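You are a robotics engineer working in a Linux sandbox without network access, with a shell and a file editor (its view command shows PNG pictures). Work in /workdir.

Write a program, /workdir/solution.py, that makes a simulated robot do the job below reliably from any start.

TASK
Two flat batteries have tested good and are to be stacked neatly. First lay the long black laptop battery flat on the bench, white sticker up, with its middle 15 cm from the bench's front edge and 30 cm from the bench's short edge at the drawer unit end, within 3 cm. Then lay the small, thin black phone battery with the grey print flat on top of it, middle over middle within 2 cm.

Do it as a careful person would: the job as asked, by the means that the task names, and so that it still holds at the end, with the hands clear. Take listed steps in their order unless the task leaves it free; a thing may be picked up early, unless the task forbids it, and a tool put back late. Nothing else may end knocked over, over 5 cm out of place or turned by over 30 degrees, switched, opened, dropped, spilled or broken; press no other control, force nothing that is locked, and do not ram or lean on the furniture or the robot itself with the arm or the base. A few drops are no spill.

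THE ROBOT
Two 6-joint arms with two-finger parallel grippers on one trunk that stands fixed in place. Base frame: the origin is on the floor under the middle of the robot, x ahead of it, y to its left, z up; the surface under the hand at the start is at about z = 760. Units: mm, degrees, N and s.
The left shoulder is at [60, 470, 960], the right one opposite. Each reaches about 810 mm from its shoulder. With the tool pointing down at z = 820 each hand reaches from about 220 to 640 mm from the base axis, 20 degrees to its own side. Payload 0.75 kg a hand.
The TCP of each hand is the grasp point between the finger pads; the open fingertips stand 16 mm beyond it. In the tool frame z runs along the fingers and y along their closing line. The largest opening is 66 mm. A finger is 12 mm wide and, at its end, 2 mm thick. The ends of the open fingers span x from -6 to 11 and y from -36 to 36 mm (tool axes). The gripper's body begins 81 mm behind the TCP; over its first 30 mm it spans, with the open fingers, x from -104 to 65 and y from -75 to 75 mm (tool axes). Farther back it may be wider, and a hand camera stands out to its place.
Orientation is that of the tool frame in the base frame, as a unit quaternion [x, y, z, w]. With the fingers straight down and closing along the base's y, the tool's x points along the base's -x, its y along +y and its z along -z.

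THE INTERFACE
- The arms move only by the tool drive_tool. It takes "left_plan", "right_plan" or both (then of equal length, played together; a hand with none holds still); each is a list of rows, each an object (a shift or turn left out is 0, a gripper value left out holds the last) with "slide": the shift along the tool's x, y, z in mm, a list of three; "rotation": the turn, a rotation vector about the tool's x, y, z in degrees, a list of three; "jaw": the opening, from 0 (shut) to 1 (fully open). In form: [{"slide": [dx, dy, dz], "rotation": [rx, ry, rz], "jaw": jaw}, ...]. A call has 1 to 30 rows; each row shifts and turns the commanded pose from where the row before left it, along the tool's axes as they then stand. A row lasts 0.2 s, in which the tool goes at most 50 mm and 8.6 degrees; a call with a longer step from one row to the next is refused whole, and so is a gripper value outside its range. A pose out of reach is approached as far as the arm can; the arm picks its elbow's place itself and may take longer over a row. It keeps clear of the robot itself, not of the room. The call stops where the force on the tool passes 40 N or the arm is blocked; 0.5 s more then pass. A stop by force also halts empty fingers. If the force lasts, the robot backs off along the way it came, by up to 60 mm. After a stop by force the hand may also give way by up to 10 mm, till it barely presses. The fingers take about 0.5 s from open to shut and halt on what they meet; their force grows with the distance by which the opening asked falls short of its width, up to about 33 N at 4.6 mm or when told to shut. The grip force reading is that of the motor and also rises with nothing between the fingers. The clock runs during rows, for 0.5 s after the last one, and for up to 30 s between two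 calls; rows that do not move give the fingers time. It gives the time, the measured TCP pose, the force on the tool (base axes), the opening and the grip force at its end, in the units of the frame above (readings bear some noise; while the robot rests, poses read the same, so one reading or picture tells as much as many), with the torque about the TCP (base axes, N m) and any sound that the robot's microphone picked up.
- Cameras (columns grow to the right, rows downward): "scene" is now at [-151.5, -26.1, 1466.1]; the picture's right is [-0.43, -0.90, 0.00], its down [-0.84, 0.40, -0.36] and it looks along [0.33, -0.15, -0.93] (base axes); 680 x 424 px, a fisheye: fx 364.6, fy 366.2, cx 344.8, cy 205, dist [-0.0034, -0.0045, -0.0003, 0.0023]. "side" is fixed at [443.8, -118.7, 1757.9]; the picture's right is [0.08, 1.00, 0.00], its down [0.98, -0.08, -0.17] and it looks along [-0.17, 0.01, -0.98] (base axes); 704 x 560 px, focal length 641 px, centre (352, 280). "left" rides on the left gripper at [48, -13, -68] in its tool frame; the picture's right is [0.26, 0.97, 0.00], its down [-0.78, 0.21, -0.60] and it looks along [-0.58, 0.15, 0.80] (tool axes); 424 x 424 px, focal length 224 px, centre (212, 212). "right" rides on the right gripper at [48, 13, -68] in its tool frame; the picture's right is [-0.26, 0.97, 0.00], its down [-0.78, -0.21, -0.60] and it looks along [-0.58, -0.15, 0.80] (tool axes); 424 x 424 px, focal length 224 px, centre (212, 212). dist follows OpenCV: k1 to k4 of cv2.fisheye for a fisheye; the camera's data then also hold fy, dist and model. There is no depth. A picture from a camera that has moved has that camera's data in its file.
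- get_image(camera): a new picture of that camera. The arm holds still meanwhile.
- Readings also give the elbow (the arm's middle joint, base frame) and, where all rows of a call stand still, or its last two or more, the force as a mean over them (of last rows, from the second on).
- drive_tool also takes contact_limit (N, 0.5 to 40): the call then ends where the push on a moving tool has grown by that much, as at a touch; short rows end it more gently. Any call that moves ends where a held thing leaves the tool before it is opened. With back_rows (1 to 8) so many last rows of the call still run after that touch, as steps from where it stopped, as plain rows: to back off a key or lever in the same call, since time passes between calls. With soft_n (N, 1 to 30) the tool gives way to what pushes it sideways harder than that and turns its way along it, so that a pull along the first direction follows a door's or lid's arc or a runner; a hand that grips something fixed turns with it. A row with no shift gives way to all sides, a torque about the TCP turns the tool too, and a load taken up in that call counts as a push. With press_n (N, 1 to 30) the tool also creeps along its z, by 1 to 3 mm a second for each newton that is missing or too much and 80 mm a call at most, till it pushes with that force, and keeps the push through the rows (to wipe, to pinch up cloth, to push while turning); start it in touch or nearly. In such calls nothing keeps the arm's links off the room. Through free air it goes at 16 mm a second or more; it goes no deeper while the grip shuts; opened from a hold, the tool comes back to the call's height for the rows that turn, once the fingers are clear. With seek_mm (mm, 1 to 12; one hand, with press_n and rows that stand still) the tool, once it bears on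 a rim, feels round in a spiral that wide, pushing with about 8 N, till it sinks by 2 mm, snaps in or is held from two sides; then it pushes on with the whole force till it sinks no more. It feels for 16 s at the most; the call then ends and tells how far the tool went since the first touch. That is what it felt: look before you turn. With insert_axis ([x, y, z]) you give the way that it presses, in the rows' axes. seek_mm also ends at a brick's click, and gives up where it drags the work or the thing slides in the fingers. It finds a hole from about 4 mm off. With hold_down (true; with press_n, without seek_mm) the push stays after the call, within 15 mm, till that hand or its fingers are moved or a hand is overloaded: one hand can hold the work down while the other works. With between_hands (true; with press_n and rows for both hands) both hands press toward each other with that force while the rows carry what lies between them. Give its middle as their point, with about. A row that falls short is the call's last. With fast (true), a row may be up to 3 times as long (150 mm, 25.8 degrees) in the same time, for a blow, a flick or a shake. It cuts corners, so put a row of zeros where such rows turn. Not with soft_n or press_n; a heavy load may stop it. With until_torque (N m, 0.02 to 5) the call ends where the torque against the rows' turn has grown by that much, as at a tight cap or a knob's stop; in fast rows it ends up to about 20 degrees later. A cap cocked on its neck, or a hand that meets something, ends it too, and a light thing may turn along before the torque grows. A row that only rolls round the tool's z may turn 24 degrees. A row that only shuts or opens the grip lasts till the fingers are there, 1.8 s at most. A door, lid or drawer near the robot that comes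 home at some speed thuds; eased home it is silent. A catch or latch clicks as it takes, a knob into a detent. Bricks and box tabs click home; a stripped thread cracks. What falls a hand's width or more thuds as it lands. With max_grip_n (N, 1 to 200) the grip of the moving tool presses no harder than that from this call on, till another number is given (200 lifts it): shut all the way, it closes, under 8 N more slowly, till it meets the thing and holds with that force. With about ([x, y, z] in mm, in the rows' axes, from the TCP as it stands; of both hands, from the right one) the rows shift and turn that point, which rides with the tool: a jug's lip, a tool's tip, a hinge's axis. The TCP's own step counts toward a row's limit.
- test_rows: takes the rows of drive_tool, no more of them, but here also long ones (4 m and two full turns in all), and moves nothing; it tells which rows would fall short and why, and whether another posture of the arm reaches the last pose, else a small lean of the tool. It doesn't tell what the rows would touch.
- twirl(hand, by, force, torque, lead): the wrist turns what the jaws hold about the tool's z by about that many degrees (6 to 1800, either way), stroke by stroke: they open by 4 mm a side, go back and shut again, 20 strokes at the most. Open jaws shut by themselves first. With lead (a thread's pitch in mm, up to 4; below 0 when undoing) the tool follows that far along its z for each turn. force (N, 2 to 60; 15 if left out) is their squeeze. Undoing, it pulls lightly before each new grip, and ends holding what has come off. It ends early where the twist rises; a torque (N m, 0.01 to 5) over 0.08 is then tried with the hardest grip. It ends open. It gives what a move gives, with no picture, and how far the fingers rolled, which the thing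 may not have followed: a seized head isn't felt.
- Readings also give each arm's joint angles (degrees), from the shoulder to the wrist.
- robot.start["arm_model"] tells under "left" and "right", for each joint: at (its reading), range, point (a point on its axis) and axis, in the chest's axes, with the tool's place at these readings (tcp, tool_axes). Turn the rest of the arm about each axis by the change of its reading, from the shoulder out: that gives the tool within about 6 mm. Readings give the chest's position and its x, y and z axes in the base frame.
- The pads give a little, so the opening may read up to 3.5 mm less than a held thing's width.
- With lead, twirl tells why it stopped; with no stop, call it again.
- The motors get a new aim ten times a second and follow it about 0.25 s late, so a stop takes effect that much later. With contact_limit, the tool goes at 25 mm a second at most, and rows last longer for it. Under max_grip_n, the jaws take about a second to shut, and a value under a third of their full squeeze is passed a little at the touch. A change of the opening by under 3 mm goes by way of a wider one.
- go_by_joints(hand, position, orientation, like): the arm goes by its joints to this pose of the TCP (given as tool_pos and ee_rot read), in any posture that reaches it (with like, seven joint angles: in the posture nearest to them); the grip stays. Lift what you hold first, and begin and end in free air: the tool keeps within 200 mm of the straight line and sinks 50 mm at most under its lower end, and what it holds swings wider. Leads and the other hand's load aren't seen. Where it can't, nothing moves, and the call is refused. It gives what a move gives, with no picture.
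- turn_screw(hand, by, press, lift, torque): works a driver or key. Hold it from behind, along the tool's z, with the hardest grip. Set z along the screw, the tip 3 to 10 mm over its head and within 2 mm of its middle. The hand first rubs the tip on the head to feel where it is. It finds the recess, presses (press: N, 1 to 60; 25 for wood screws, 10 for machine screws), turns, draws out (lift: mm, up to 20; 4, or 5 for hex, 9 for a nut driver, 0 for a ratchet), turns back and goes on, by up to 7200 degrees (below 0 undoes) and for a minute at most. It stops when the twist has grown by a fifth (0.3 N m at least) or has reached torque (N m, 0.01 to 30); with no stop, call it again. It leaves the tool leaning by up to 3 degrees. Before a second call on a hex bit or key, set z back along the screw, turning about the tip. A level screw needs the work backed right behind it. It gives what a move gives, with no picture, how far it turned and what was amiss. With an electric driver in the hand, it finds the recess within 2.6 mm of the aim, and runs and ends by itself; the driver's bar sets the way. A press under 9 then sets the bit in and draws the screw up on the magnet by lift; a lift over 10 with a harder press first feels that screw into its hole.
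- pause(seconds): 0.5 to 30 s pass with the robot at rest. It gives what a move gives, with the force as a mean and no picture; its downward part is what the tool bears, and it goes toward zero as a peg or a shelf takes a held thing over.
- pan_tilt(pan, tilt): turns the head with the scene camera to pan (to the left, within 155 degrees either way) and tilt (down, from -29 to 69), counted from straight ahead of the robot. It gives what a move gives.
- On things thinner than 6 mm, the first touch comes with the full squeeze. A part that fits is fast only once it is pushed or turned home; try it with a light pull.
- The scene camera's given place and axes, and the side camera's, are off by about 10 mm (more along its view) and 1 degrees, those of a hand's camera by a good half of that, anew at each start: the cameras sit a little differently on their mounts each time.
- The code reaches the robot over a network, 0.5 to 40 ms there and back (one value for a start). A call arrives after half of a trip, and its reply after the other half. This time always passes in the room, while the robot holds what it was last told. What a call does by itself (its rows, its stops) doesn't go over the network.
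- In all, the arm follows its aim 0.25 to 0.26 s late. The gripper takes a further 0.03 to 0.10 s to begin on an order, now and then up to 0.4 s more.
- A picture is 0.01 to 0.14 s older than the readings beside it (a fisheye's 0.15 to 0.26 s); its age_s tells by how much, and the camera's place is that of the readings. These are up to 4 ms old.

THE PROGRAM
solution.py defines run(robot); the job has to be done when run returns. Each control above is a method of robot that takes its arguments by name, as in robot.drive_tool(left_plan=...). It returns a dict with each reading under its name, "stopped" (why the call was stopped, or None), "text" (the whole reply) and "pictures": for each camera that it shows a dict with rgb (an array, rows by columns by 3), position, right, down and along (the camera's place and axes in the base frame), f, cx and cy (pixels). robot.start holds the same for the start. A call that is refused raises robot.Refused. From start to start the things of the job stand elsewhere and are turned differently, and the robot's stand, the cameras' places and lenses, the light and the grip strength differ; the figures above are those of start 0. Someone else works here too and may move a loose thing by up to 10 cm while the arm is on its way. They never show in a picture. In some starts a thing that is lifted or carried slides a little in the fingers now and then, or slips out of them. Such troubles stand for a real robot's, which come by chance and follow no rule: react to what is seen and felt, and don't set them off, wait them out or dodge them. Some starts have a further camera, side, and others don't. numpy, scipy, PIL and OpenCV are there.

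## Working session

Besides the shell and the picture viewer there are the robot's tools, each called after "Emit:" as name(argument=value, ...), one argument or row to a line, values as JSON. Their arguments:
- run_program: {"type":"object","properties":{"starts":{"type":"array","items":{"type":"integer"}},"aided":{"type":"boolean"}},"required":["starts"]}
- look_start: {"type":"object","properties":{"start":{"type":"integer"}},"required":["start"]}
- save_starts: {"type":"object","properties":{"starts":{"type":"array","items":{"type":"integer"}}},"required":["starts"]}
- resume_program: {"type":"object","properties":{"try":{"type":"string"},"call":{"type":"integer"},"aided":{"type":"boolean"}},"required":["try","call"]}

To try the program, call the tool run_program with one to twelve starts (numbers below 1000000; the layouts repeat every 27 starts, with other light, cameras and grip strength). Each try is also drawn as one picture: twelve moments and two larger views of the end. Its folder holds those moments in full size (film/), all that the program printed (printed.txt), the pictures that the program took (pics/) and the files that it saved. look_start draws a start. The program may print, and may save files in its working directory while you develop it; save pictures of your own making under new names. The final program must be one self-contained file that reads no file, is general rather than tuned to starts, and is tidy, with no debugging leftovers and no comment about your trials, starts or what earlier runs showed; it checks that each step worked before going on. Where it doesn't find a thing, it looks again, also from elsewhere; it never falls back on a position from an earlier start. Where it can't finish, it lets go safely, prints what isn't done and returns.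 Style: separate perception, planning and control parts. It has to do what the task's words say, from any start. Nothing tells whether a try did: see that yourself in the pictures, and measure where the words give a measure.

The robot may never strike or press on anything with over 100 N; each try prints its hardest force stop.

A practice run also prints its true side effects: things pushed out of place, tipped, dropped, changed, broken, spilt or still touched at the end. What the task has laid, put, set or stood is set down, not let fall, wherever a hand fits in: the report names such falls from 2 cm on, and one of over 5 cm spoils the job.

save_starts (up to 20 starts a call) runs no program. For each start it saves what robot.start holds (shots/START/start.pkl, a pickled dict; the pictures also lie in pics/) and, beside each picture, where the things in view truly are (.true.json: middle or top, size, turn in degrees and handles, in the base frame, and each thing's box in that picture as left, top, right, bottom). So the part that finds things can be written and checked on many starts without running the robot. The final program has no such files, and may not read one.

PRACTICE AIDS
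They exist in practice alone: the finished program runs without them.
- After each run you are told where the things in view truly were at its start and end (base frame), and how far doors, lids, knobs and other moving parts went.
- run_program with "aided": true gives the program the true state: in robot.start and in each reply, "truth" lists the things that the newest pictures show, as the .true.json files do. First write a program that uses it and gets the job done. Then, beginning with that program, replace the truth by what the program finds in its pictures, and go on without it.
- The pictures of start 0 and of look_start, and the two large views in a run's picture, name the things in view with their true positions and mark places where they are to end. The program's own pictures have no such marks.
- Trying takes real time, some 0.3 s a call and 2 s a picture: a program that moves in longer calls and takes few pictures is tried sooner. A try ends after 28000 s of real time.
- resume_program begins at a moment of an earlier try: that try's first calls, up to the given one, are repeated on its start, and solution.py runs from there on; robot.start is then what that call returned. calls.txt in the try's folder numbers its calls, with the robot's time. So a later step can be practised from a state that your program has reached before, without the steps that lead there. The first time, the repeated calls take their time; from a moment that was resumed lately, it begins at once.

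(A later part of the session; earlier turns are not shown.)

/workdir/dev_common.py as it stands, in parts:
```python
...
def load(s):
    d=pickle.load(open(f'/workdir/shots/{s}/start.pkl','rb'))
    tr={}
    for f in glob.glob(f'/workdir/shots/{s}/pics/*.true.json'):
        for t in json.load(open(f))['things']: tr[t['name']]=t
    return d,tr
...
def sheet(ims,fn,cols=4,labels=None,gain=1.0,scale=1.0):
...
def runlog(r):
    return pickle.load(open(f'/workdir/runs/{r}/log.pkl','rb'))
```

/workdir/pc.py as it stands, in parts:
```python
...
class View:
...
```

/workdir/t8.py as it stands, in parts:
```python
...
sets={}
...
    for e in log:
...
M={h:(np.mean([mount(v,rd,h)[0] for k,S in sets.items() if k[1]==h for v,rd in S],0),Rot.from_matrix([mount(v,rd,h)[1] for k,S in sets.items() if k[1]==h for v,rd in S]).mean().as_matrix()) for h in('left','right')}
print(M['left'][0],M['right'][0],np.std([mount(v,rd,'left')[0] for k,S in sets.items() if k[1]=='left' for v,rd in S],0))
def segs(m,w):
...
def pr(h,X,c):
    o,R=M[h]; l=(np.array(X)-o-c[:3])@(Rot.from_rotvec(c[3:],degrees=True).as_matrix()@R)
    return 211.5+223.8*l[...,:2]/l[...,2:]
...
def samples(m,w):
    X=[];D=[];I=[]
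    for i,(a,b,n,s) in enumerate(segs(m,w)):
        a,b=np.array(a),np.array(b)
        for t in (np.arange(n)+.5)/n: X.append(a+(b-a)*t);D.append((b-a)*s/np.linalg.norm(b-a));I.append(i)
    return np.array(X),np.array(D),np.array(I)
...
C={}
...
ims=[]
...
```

View /workdir/viz/a.png

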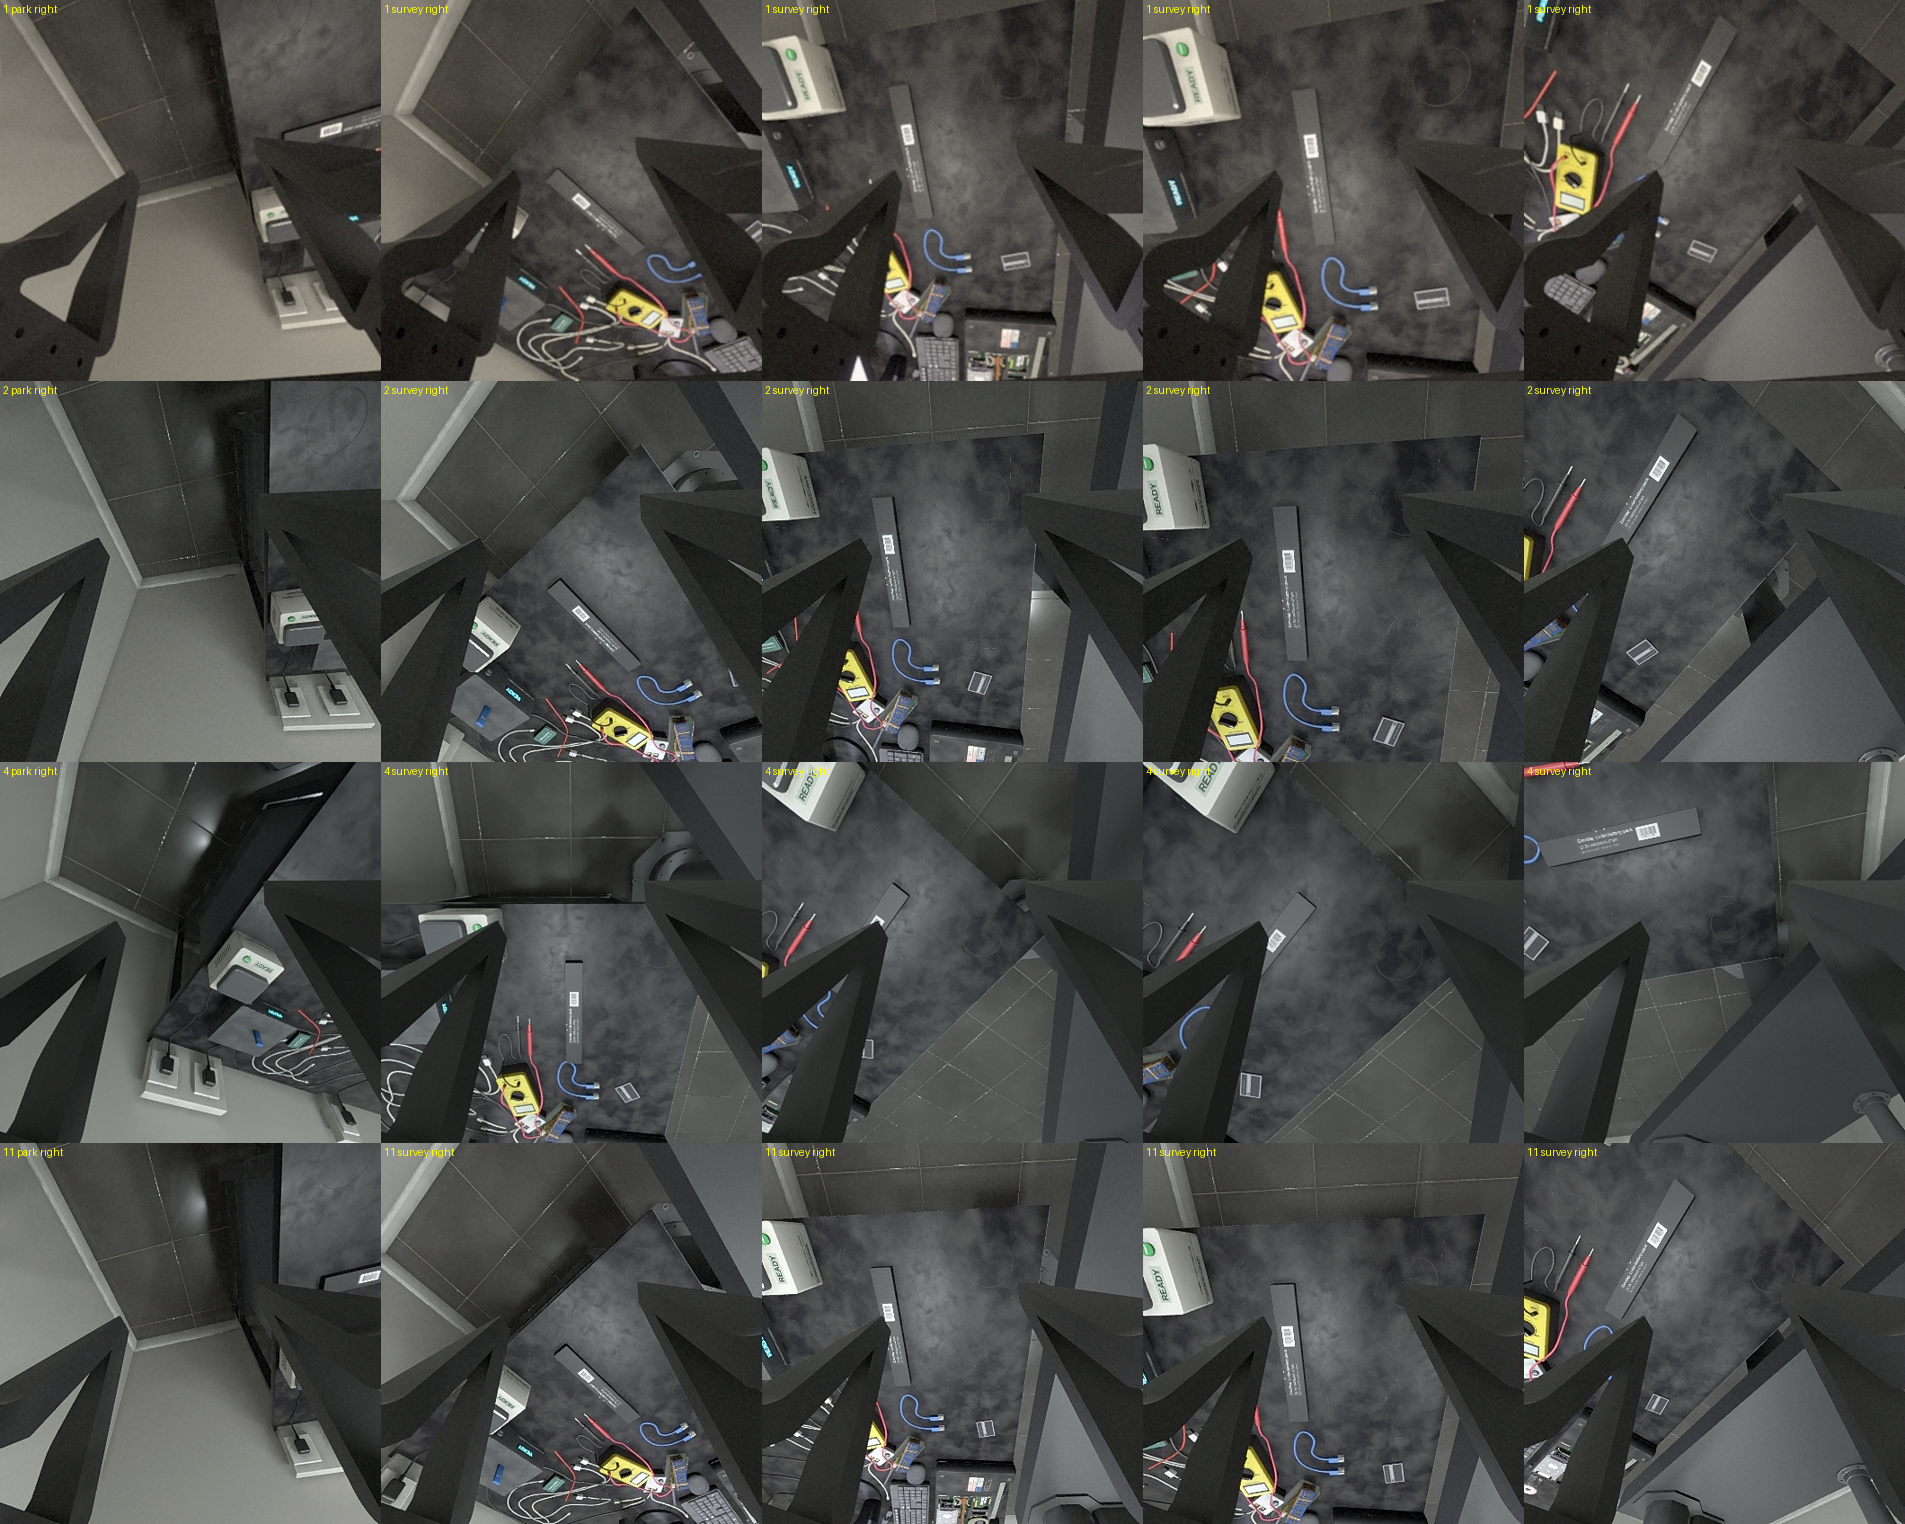

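View /workdir/viz/b.png

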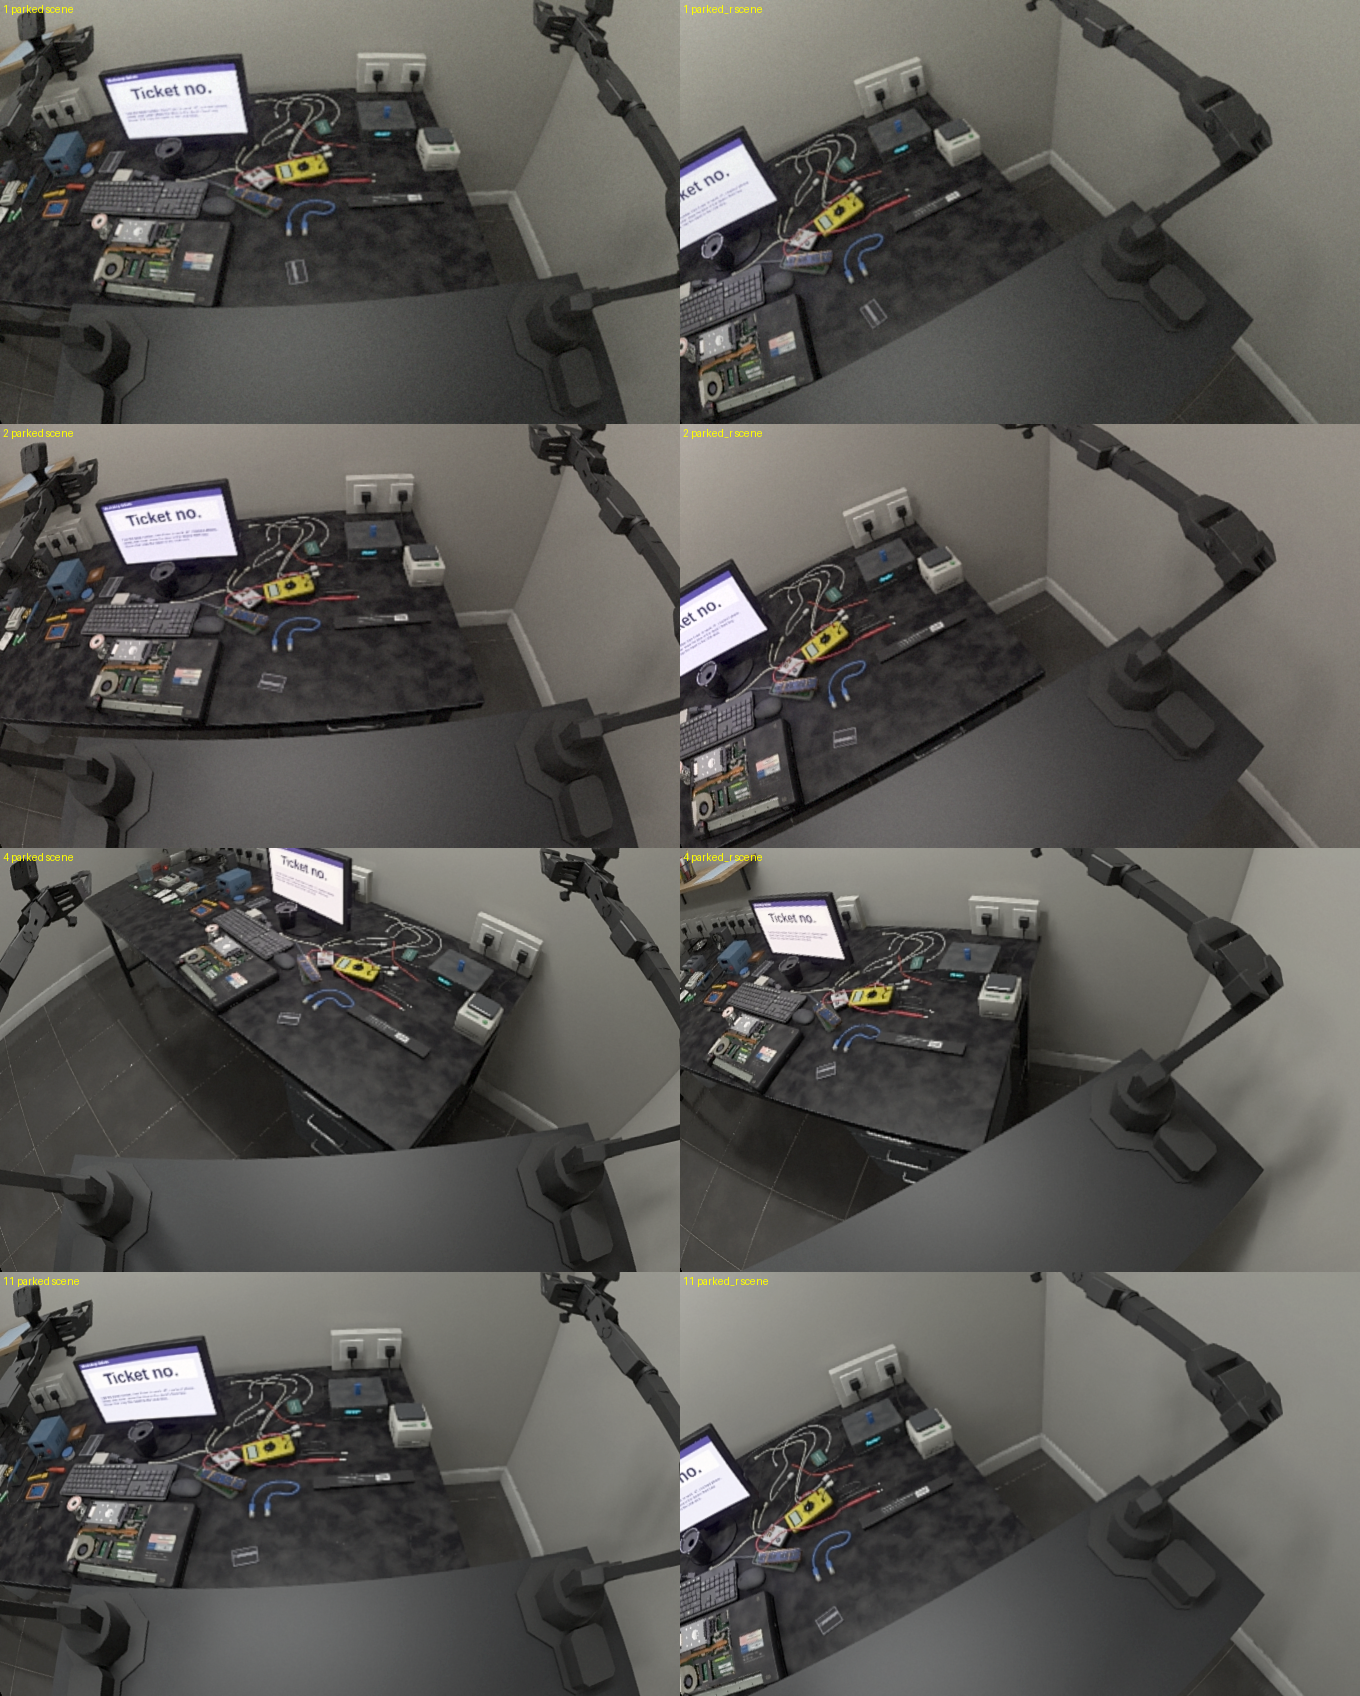

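```bash
cd /workdir; python - <<'E'
s=open('t6.py').read()
a=s.index("sets={}"); b=s.index("M={h:")
s=s[:a]+'''sets={}
import glob,os
for r in sorted(glob.glob('runs/007_*')):
    r=os.path.basename(r); st,log=runlog(r)
    for e in log:
        if e[0] in('wall1','wall0.65'): sets.setdefault((int(r[9:]),e[1]),[]).append((View(e[2]['pictures'][e[1]]),e[3]))
'''+s[b:]
a=s.index("ims=[]")
s=s[:a]+'''ims=[]
for k in K[:6]:
  for v,rd in sets[k]:
    im=cv2.resize((255*(v.rgb/255.)**.7).astype(np.uint8),None,fx=1.5,fy=1.5,interpolation=cv2.INTER_CUBIC); X,D,I=samples(m,rd[k[1]+'_width'])
    for u in pr(k[1],X,C[k]): cv2.circle(im,tuple(np.round((u+.5)*1.5-.5).astype(int).tolist()),1,(255,0,0),-1)
    ims.append(im[150:]); print(k,rd[k[1]+'_width'],v.focal,v.centre)
sheet(ims,'viz/a.png',3)
'''
open('t8.py','w').write(s)
E
python t8.py
```

```text
[ 47.46 -12.5  -68.25] [ 47.94  12.12 -67.06] [0.21 0.79 0.45]
[  5.07  -4.88 -22.4    0.85  12.71   9.48   5.03  -0.08  -2.83   6.61  -4.14  -0.41  -0.29   0.29] [ 1.42 -1.74  0.46 -0.02  0.56 -0.02 -0.21  1.2  -0.73 -0.05  0.11 -0.01]
[  7.63  -1.88 -19.37   3.27  14.22  14.82   4.93   0.11] mean [-1.   -0.06 -0.57 -0.15  0.12  0.04] sd [5.97 1.83 5.96 0.33 0.59 0.71] 0.2285709518896003
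[  7.92  -1.66 -18.97   3.11  14.37  15.03   4.85   0.12] mean [-0.76 -0.06 -0.56 -0.14  0.11  0.03] sd [5.95 1.82 5.99 0.34 0.61 0.72] 0.24348283282828123
[  7.98  -1.54 -18.99   3.22  14.43  15.16   4.87   0.07] mean [-0.71 -0.08 -0.26 -0.18  0.07  0.03] sd [5.99 1.86 6.17 0.27 0.49 0.73] 0.29093383564185904
[  8.11  -1.42 -19.04   3.13  14.52  15.18   4.9    0.02] mean [-0.7  -0.07 -0.07 -0.18  0.08  0.03] sd [5.97 1.86 6.2  0.26 0.5  0.73] 0.28118479948665226
[  8.23  -1.35 -19.03   2.9   14.54  15.23   4.91   0.01] mean [-0.68 -0.05 -0.01 -0.18  0.08  0.03] sd [5.97 1.88 6.23 0.25 0.48 0.75] 0.28173422471253706
[  8.23  -1.26 -19.13   3.09  14.58  15.35   4.96  -0.03] mean [-0.66 -0.05  0.17 -0.19  0.08  0.03] sd [5.96 1.89 6.29 0.24 0.46 0.76] 0.29411984239501104
(1, 'left') [ 4.8   1.53  3.27 -0.37 -0.02  0.13]
(1, 'right') [  6.3    0.65 -12.91  -0.25   0.34   1.07]
(11, 'left') [-2.99 -3.68 -1.61 -0.25  0.03 -0.3 ]
(11, 'right') [ 2.19  2.24 -1.66  0.18  0.    0.25]
(2, 'left') [-3.28  0.67 -1.76 -0.08 -0.41  0.19]
(2, 'right') [-11.42   1.18   6.8   -0.65  -0.39   0.1 ]
(4, 'left') [ 5.46 -2.16  9.19 -0.08  1.14 -1.72]
(4, 'right') [-6.34 -0.87  0.06 -0.03 -0.09  0.49]
(1, 'left') 66.0 [223.8 223.8] [211.5 211.5]
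(1, 'left') 43.2 [223.8 223.8] [211.5 211.5]
(1, 'right') 66.0 [223.8 223.8] [211.5 211.5]
(1, 'right') 43.2 [223.8 223.8] [211.5 211.5]
(11, 'left') 66.0 [223.8 223.8] [211.5 211.5]
(11, 'left') 42.8 [223.8 223.8] [211.5 211.5]
(11, 'right') 66.0 [223.8 223.8] [211.5 211.5]
(11, 'right') 42.8 [223.8 223.8] [211.5 211.5]
(2, 'left') 65.9 [223.8 223.8] [211.5 211.5]
(2, 'left') 43.0 [223.8 223.8] [211.5 211.5]
(2, 'right') 65.9 [223.8 223.8] [211.5 211.5]
(2, 'right') 43.0 [223.8 223.8] [211.5 211.5]
```

View /workdir/viz/a.png

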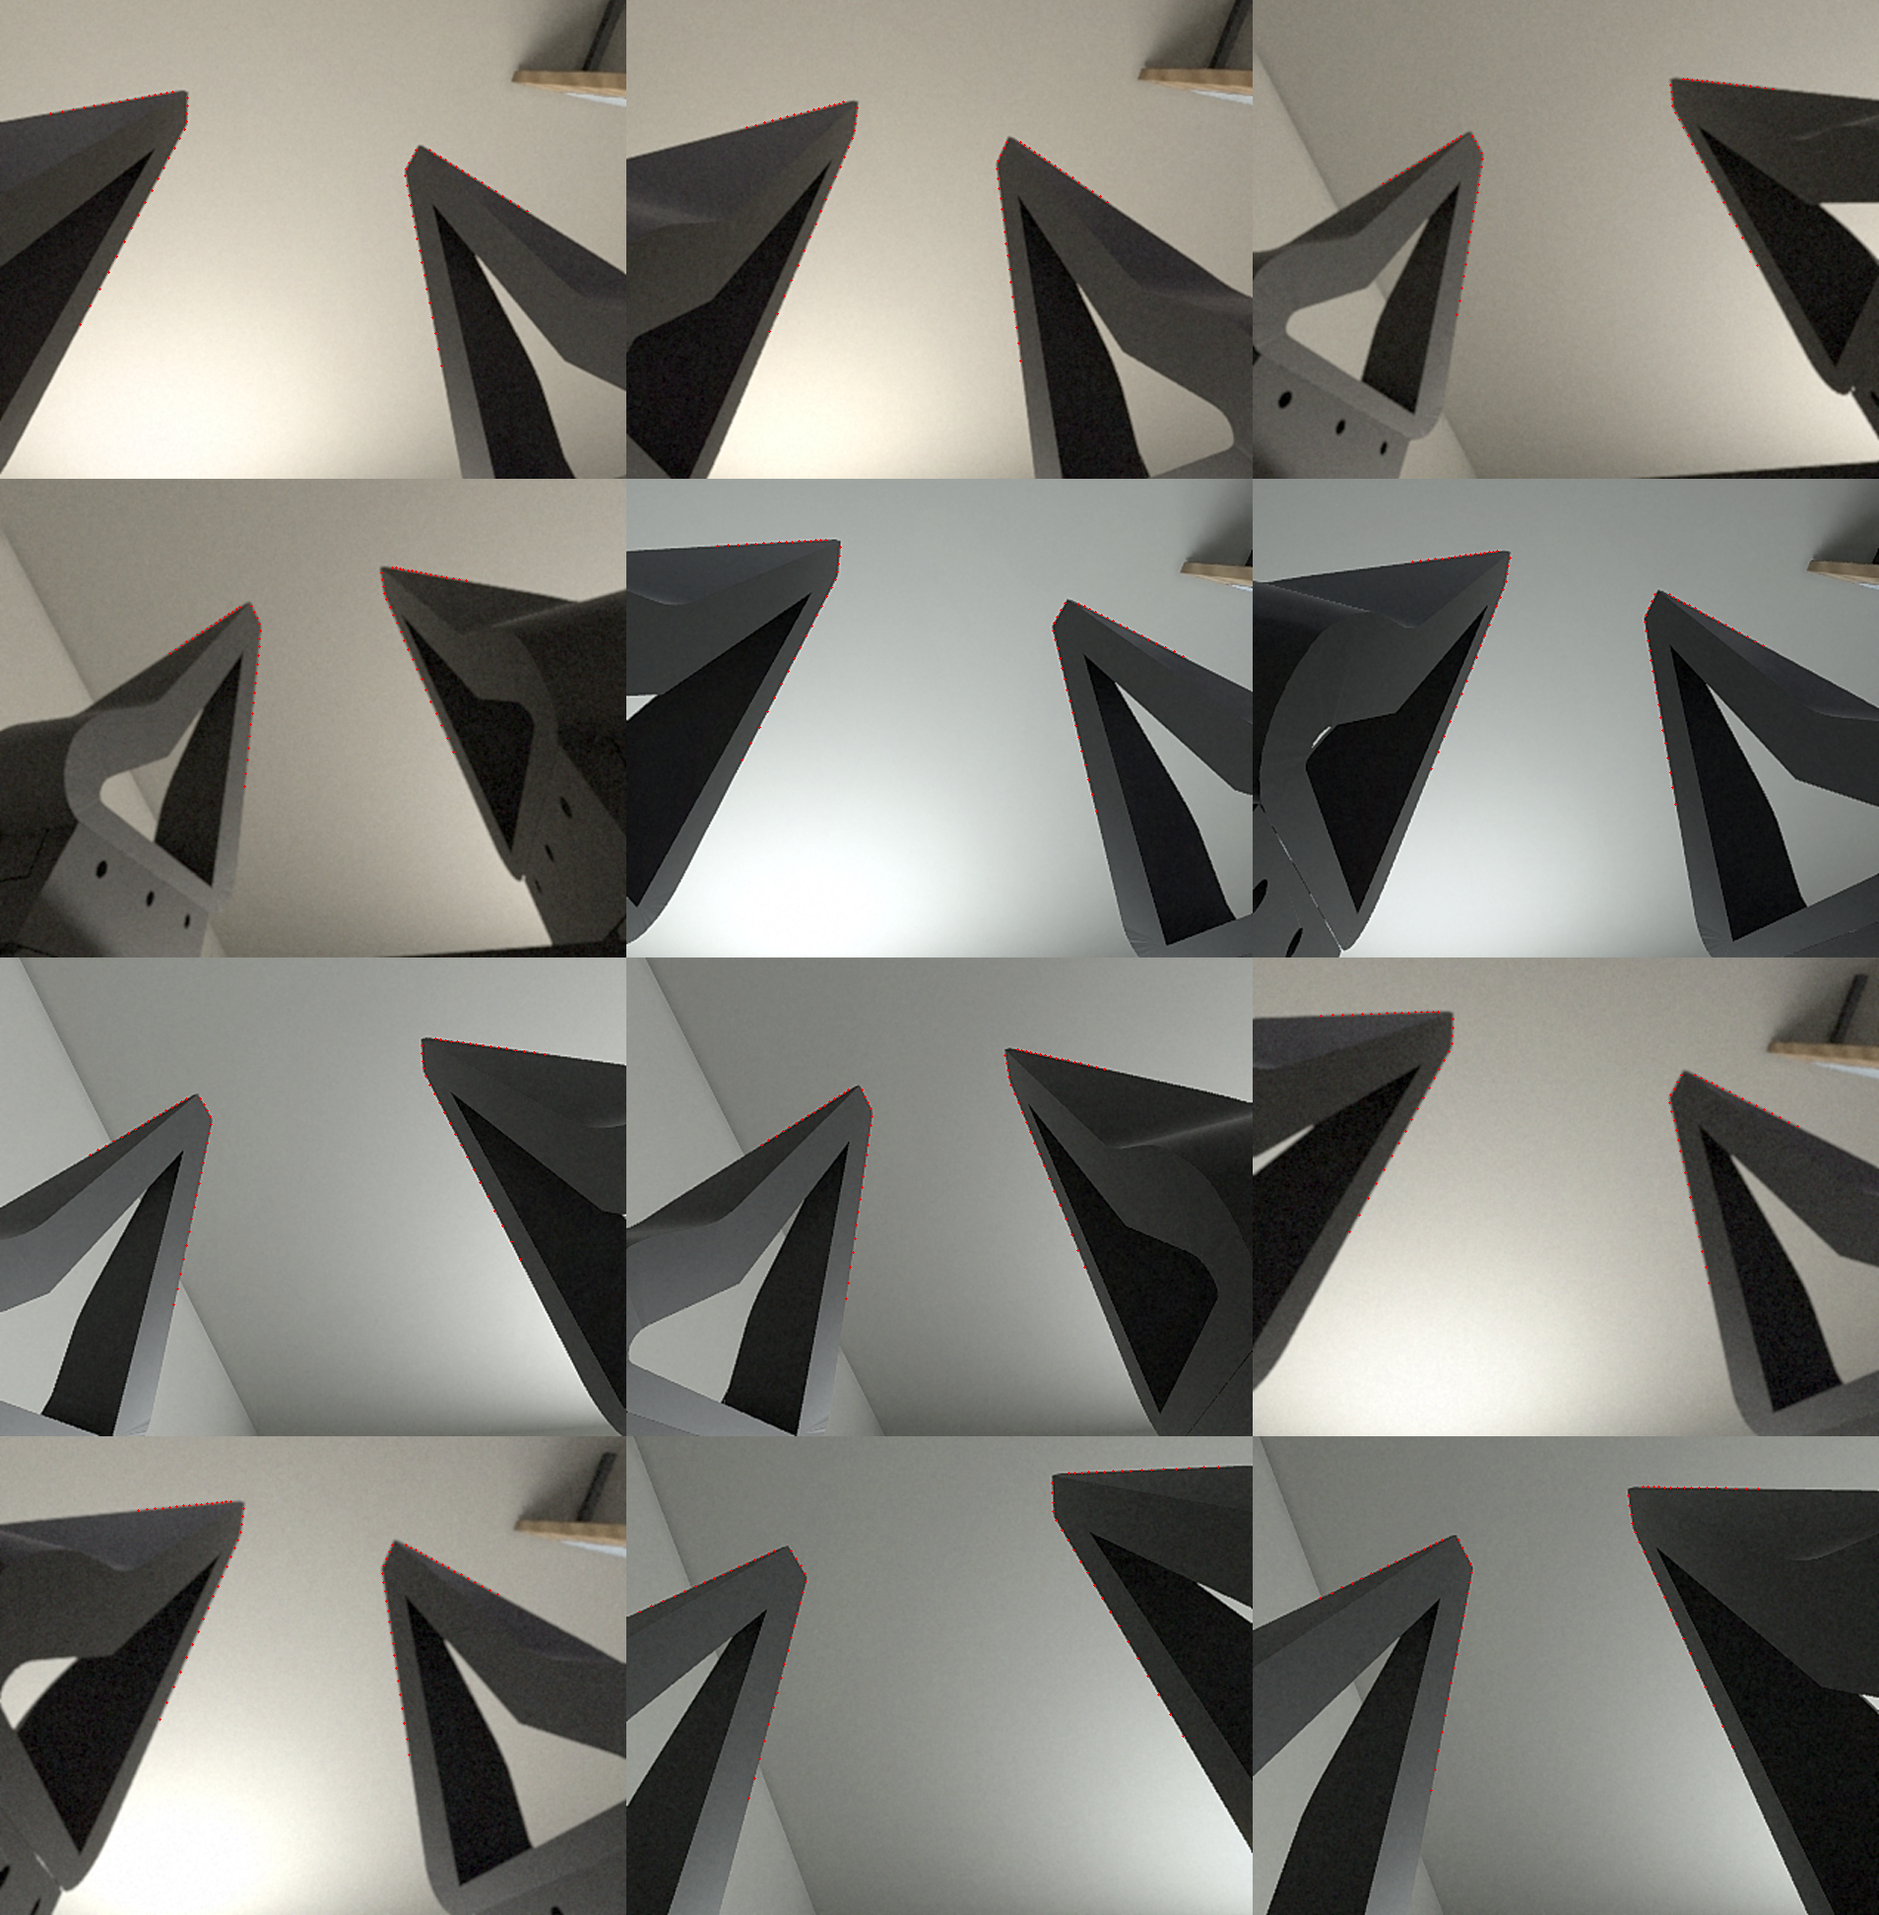

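```bash
cd /workdir; cat > t9.py <<'E'
from dev_common import *
import sys
np.set_printoptions(precision=2,suppress=True,linewidth=200)
st,log=runlog('006_start29')
print(st['arm_model']['right']); print([k for k in st])
def fk(st,h,q):
    m=st['arm_model'][h]; R=Rot.identity(); t=np.zeros(3); J=[]
    for j,a in zip(m['joints'],q):
        ax=R.apply(j['axis']); pt=R.apply(j['point'])+t; J.append((ax,pt))
        r=Rot.from_rotvec(ax*(a-j['at']),degrees=True); t=r.apply(t-pt)+pt; R=r*R
    p=R.apply(m['tcp'])+t
    return p+[0,0,960],np.array([np.r_[np.radians(np.cross(ax,p-pt)),ax] for ax,pt in J]).T
for r in ['006_start29']:
    st,log=runlog(r); mv=pickle.load(open(f'runs/{r}/moves.pkl','rb')); prev={}
    for tag,h,(p,R),l in mv:
        q=np.array(l[h+'_joint angles']); P,J=fk(st,h,q); k=[0,1,3,4,5,6]
        e=np.r_[p-l[h+'_tool_pos'],(R*Rot.from_quat(l[h+'_ee_rot']).inv()).as_rotvec(degrees=True)]
        print(f'{tag:8}',h[0],'dq',(q-prev.get(h,q))[k].round(1),'lag',np.linalg.solve(J[:,k],e),'fk',(P-l[h+'_tool_pos']).round(1)); prev[h]=q
E
python t9.py
```

```text
{'at': [29.36, 16.78, 0.0, 85.56, 0.02, 78.4, 29.2], 'range': [[-175.0, 175.0], [-104.0, 70.0], [0.0, 0.0], [2.0, 178.0], [-175.0, 175.0], [-105.0, 126.0], [-175.0, 175.0]], 'point': [[60.0, -470.0, -48.1], [60.0, -470.0, 0.0], [60.0, -470.0, 0.0], [185.2, -399.6, 270.0], [355.4, -303.8, 227.3], [440.6, -255.9, 206.0], [439.4, -256.5, 101.2]], 'axis': [[0.0, 0.0, 1.0], [-0.4903, 0.8715, 0.0], [0.0, 0.0, 0.0], [-0.4903, 0.8715, 0.0], [0.8514, 0.479, -0.2136], [-0.4903, 0.8716, 0.0003], [-0.0113, -0.006, -0.9999]], 'slides': [False, False, False, False, False, False, False], 'tcp': [438.4, -257.1, 6.2], 'tool_axes': [[-0.9999, -0.002, 0.0105], [-0.002, 1.0, -0.006], [-0.0105, -0.006, -0.9999]]}
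['stopped', 'text', 'clock', 'left_tool_pos', 'left_ee_rot', 'left_force', 'left_wrist_torque', 'left_width', 'left_finger_force', 'left_joint angles', 'left_elbow', 'right_tool_pos', 'right_ee_rot', 'right_force', 'right_wrist_torque', 'right_width', 'right_finger_force', 'right_joint angles', 'right_elbow', 'chest position', 'chest axes', 'head pan, tilt', 'truth', 'pictures', 'arm_model']Traceback (most recent call last):
  File "/workdir/t9.py", line 16, in <module>
    q=np.array(l[h+'_joint angles']); P,J=fk(st,h,q); k=[0,1,3,4,5,6]
                                          ~~^^^^^^^^
  File "/workdir/t9.py", line 8, in fk
    for j,a in zip(m['joints'],q):
                   ~^^^^^^^^^^
KeyError: 'joints'
```

```bash
cd /workdir; python - <<'E'
s=open('t9.py').read()
s=s.replace("for j,a in zip(m['joints'],q):","for j,a in zip([dict(at=a,point=p,axis=x) for a,p,x in zip(m['at'],m['point'],m['axis'])],q):").replace("print(st['arm_model']['right']); print([k for k in st])","")
open('t9.py','w').write(s)
E
python t9.py
```

```text
park     l dq [0. 0. 0. 0. 0. 0.] lag [ 1.43 -0.24 -0.01 -1.04  0.27  1.59] fk [ 0.2 -0.   0. ]
park     r dq [0. 0. 0. 0. 0. 0.] lag [ 0.69 -0.46 -0.41 -0.69  0.83  0.75] fk [ 0.2 -0.2  0.4]
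survey   r dq [ 44.2  10.5 -12.3 -13.6   9.3 -55.6] lag [-0.09  1.09 -0.74  0.12  0.04 -0.64] fk [ 0.1 -0.4 -0.2]
survey   r dq [ -0.1  15.1 -18.8   0.    3.3  -1.4] lag [-0.24  0.93 -0.68  0.01  0.15 -0.33] fk [-0.2 -0.1  0.3]
survey   r dq [  6.4  11.6 -14.7   6.7  20.   45.7] lag [-0.04  0.45 -0.04  0.46 -0.13  0.08] fk [0.2 0.  0.5]
survey   r dq [-7.6  0.4 -3.1 19.7 -5.1 57.8] lag [-0.26 -1.72  0.85  0.45 -0.33  0.03] fk [-0.2  0.4 -0.3]
survey   r dq [ -7.4  -9.5  17.5   5.9 -18.9  34.4] lag [-0.27 -1.35  0.36  0.38 -0.08  0.26] fk [0.1 0.  0.3]
L150     r dq [  -4.5   23.6  -13.9   -2.8  -23.2 -144. ] lag [-0.23  0.78 -0.83  0.13  0.3  -0.05] fk [-0.  -0.1 -0. ]
L100     r dq [ 0.   3.2  3.2  0.9 -6.5 -2.4] lag [-0.22  0.3   0.91  0.09 -0.51 -0.16] fk [-0.  -0.1  0.1]
L60      r dq [-0.1  3.   2.4  0.9 -5.2 -2. ] lag [-0.15  0.37  1.03  0.12 -0.73 -0.01] fk [ 0.4 -0.2 -0.2]
L35      r dq [ 0.   2.1  1.1  0.7 -3.  -1.4] lag [-0.09  0.53  0.72  0.04 -0.5   0.13] fk [0.  0.4 0.5]
hover0   r dq [-0.2  0.5  1.8  0.5 -2.1 -0.9] lag [-0.06  0.49  0.69  0.09 -0.53  0.13] fk [ 0.1 -0.2 -0.1]
low0     r dq [ 0.   2.5  0.2  0.7 -2.4 -1.3] lag [ 0.03  0.79  0.7   0.06 -0.91  0.14] fk [-0.3 -0.  -0.2]
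low1     r dq [ 0.   0.   0.   0.2 -0.1  0. ] lag [ 0.15  1.06  0.71 -0.08 -1.14  0.18] fk [-0.2  0.6  0.1]
low2     r dq [-0.1  0.   0.   0.1  0.  -0.2] lag [ 0.22  1.32  0.73 -0.09 -1.34  0.18] fk [0.2 0.  0.3]
low3     r dq [ 0.   0.   0.1  0.1 -0.1  0. ] lag [ 0.29  1.51  0.92  0.01 -1.71  0.08] fk [-0.2  0.1 -0.1]
shut     r dq [ 0.3  0.  -0.1 -0.1  0.2  0.1] lag [-0.02  1.53  1.05  0.01 -1.95  0.04] fk [-0.1 -0.3 -0.4]
lift0    r dq [-0.3 -0.1  0.  -0.1  1.6  0.2] lag [-0.   -0.17  0.87 -0.38 -1.7   0.42] fk [ 0.3 -0.1 -0. ]
lift1    r dq [-0.1 -0.9 -1.5 -0.7  2.8  1.1] lag [ 0.05 -0.05  0.13 -0.34 -1.65  0.38] fk [0.4 0.3 0.6]
lift2    r dq [ 0.   0.  -1.8 -0.3  1.2  0.5] lag [ 0.15  0.56  0.34 -0.32 -1.75  0.32] fk [-0.1  0.2 -0.2]
lift3    r dq [ 0.   0.   0.4  0.1 -1.1  0. ] lag [ 0.28  0.6   1.31 -0.12 -2.21 -0.03] fk [-0.1  0.4 -0. ]
carry0   r dq [ 3.8 -2.6  7.3  0.3 -5.2  2.1] lag [ 0.43  0.36  0.67  0.11 -1.64  0.4 ] fk [0.  0.1 0.3]
carry1   r dq [ 0.3 -0.2  0.  -0.2  0.7  0.8] lag [ 0.42  0.29 -0.08 -0.   -1.52  0.25] fk [-0.   0.7  0.2]
carry0   r dq [ 3.9 -1.6  1.6 -0.4 -1.4  3.7] lag [ 0.41 -0.    1.16  0.1  -2.1   0.31] fk [-0.2 -0.1 -0.2]
carry1   r dq [ 0.1 -0.5  1.6  0.1 -1.2  0. ] lag [ 0.34  0.12  0.94  0.2  -1.8  -0.1 ] fk [0.2 0.2 0.1]
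carry0   r dq [ 4.2 -1.9  3.6 -0.3 -2.8  3.5] lag [ 0.31  0.38  0.61  0.12 -1.74  0.11] fk [ 0.4 -0.4 -0.3]
carry0   r dq [ 4.3 -1.1  2.1 -0.8 -2.1  4.3] lag [ 0.34  0.56  0.56  0.55 -1.8  -0.05] fk [-0.4  0.  -0.6]
lower0   r dq [ 0.2  0.1  0.4  0.8 -2.9 -0.7] lag [ 0.26  2.9   0.6   0.79 -1.77 -0.59] fk [ 0.1 -0.1  0.1]
lower1   r dq [-0.1  1.2  1.6  1.5 -2.9 -2.1] lag [ 0.34  3.37  0.93  0.69 -2.18 -0.46] fk [ 0.2 -0.1 -0.2]
lower2   r dq [ 0.  -0.3  0.6  0.5 -0.8 -0.5] lag [ 0.41  3.78  1.39  0.64 -2.49 -0.44] fk [-0.2  0.3  0.1]
lower3   r dq [-0.1 -0.3  0.8  0.7 -1.2 -0.8] lag [ 0.44  4.33  1.63  0.72 -2.57 -0.58] fk [ 0.4  0.1 -0.2]
open     r dq [-0.4 -0.1  0.  -0.2 -1.1  0.7] lag [ 0.87  4.28  1.79  1.   -1.42 -1.26] fk [-0.4  0.1  0.1]
away0    r dq [ 1.3 -7.1  1.2 -4.3 10.1  5.3] lag [ 0.37 -0.02  1.18  0.55 -1.63  0.1 ] fk [0.2 0.4 0.7]
away1    r dq [-0.3 -0.6 -6.9 -1.8  8.3  2.3] lag [ 0.   -0.3   0.54  0.45 -1.62  0.28] fk [-0.2  0.4  0. ]
park     r dq [-48.5 -47.1  23.9 -13.9  34.   49.5] lag [ 1.53 -0.38  1.35 -1.57 -1.35  2.  ] fk [-0.1 -0.   0.1]
over     l dq [ 34.6  33.8 -28.3  -0.5  -5.8 -13.8] lag [ 0.66  1.15 -1.32 -0.55  0.46  0.45] fk [-0.1 -0.   0.5]
P150     l dq [  4.4   2.3  17.   34.  -24.9 -71.3] lag [ 0.38  1.14 -0.91 -0.39  0.43  0.17] fk [0.2 0.1 0.1]
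P100     l dq [ 0.1  5.   2.8  3.7 -6.2 -6.3] lag [ 0.36  0.95 -0.03 -0.34 -0.42  0.34] fk [-0.2 -0.4  0.1]
P60      l dq [ 0.   4.6  1.8  3.7 -4.9 -5.5] lag [ 0.33  1.   -0.15 -0.57 -0.39  0.54] fk [-0.1  0.1  0.4]
P35      l dq [ 0.   3.4  0.5  2.8 -2.9 -3.8] lag [ 0.26  0.95 -0.1  -0.48 -0.29  0.44] fk [0.1 0.2 0.1]
P20      l dq [ 0.1  2.3  0.   1.7 -1.5 -2.4] lag [ 0.29  0.76 -0.03 -0.66 -0.33  0.66] fk [-0.5 -0.3 -0.2]
up0      l dq [ 10.2 -11.2  14.1 -16.6 -28.7  67.7] lag [ 0.51 -0.82  0.17 -1.45 -0.57  1.52] fk [ 0.1 -0.  -0. ]
up1      l dq [ 0.2 -1.5 -0.3 -5.3  1.7  5.4] lag [ 0.44 -0.68 -0.73 -0.57 -0.1   0.58] fk [ 0.3 -0.2  0.2]
G600     l dq [ 11.9  27.2 -56.  -24.5  25.6  34. ] lag [ 0.2   1.3  -1.87  0.14  0.82 -0.1 ] fk [-0.  -0.2 -0.2]
G601     l dq [ 0.1  0.4  0.8 -0.1 -1.5  0.2] lag [ 0.32  1.19 -0.65 -0.2  -0.06  0.29] fk [-0.5  0.  -0.6]
G602     l dq [ 0.1  0.   1.1 -0.1 -1.1  0.2] lag [ 0.2   0.95 -0.34  0.08 -0.22 -0.06] fk [0.  0.  0.4]
G400     l dq [ 0.   1.5  1.   0.  -2.5  0. ] lag [ 0.15  1.17 -0.57  0.03 -0.03 -0.03] fk [-0.1  0.1 -0.4]
G250     l dq [ 0.   1.6  0.2  0.  -2.   0. ] lag [ 0.07  1.05 -0.39  0.1  -0.08 -0.16] fk [ 0.2 -0.4  0.7]
up0      l dq [-11.6 -40.5  47.8  12.9  -5.1 -21.6] lag [-0.1  -0.73  0.3  -0.4   0.05  0.23] fk [-0.4 -0.3 -0.2]
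         r dq [ 12.4  -1.3  22.1   4.9 -72.4  -2.1] lag [ 1.37  1.81  2.7  -5.6  -3.35  5.38] fk [ 0.  -0.4 -0.6]
```

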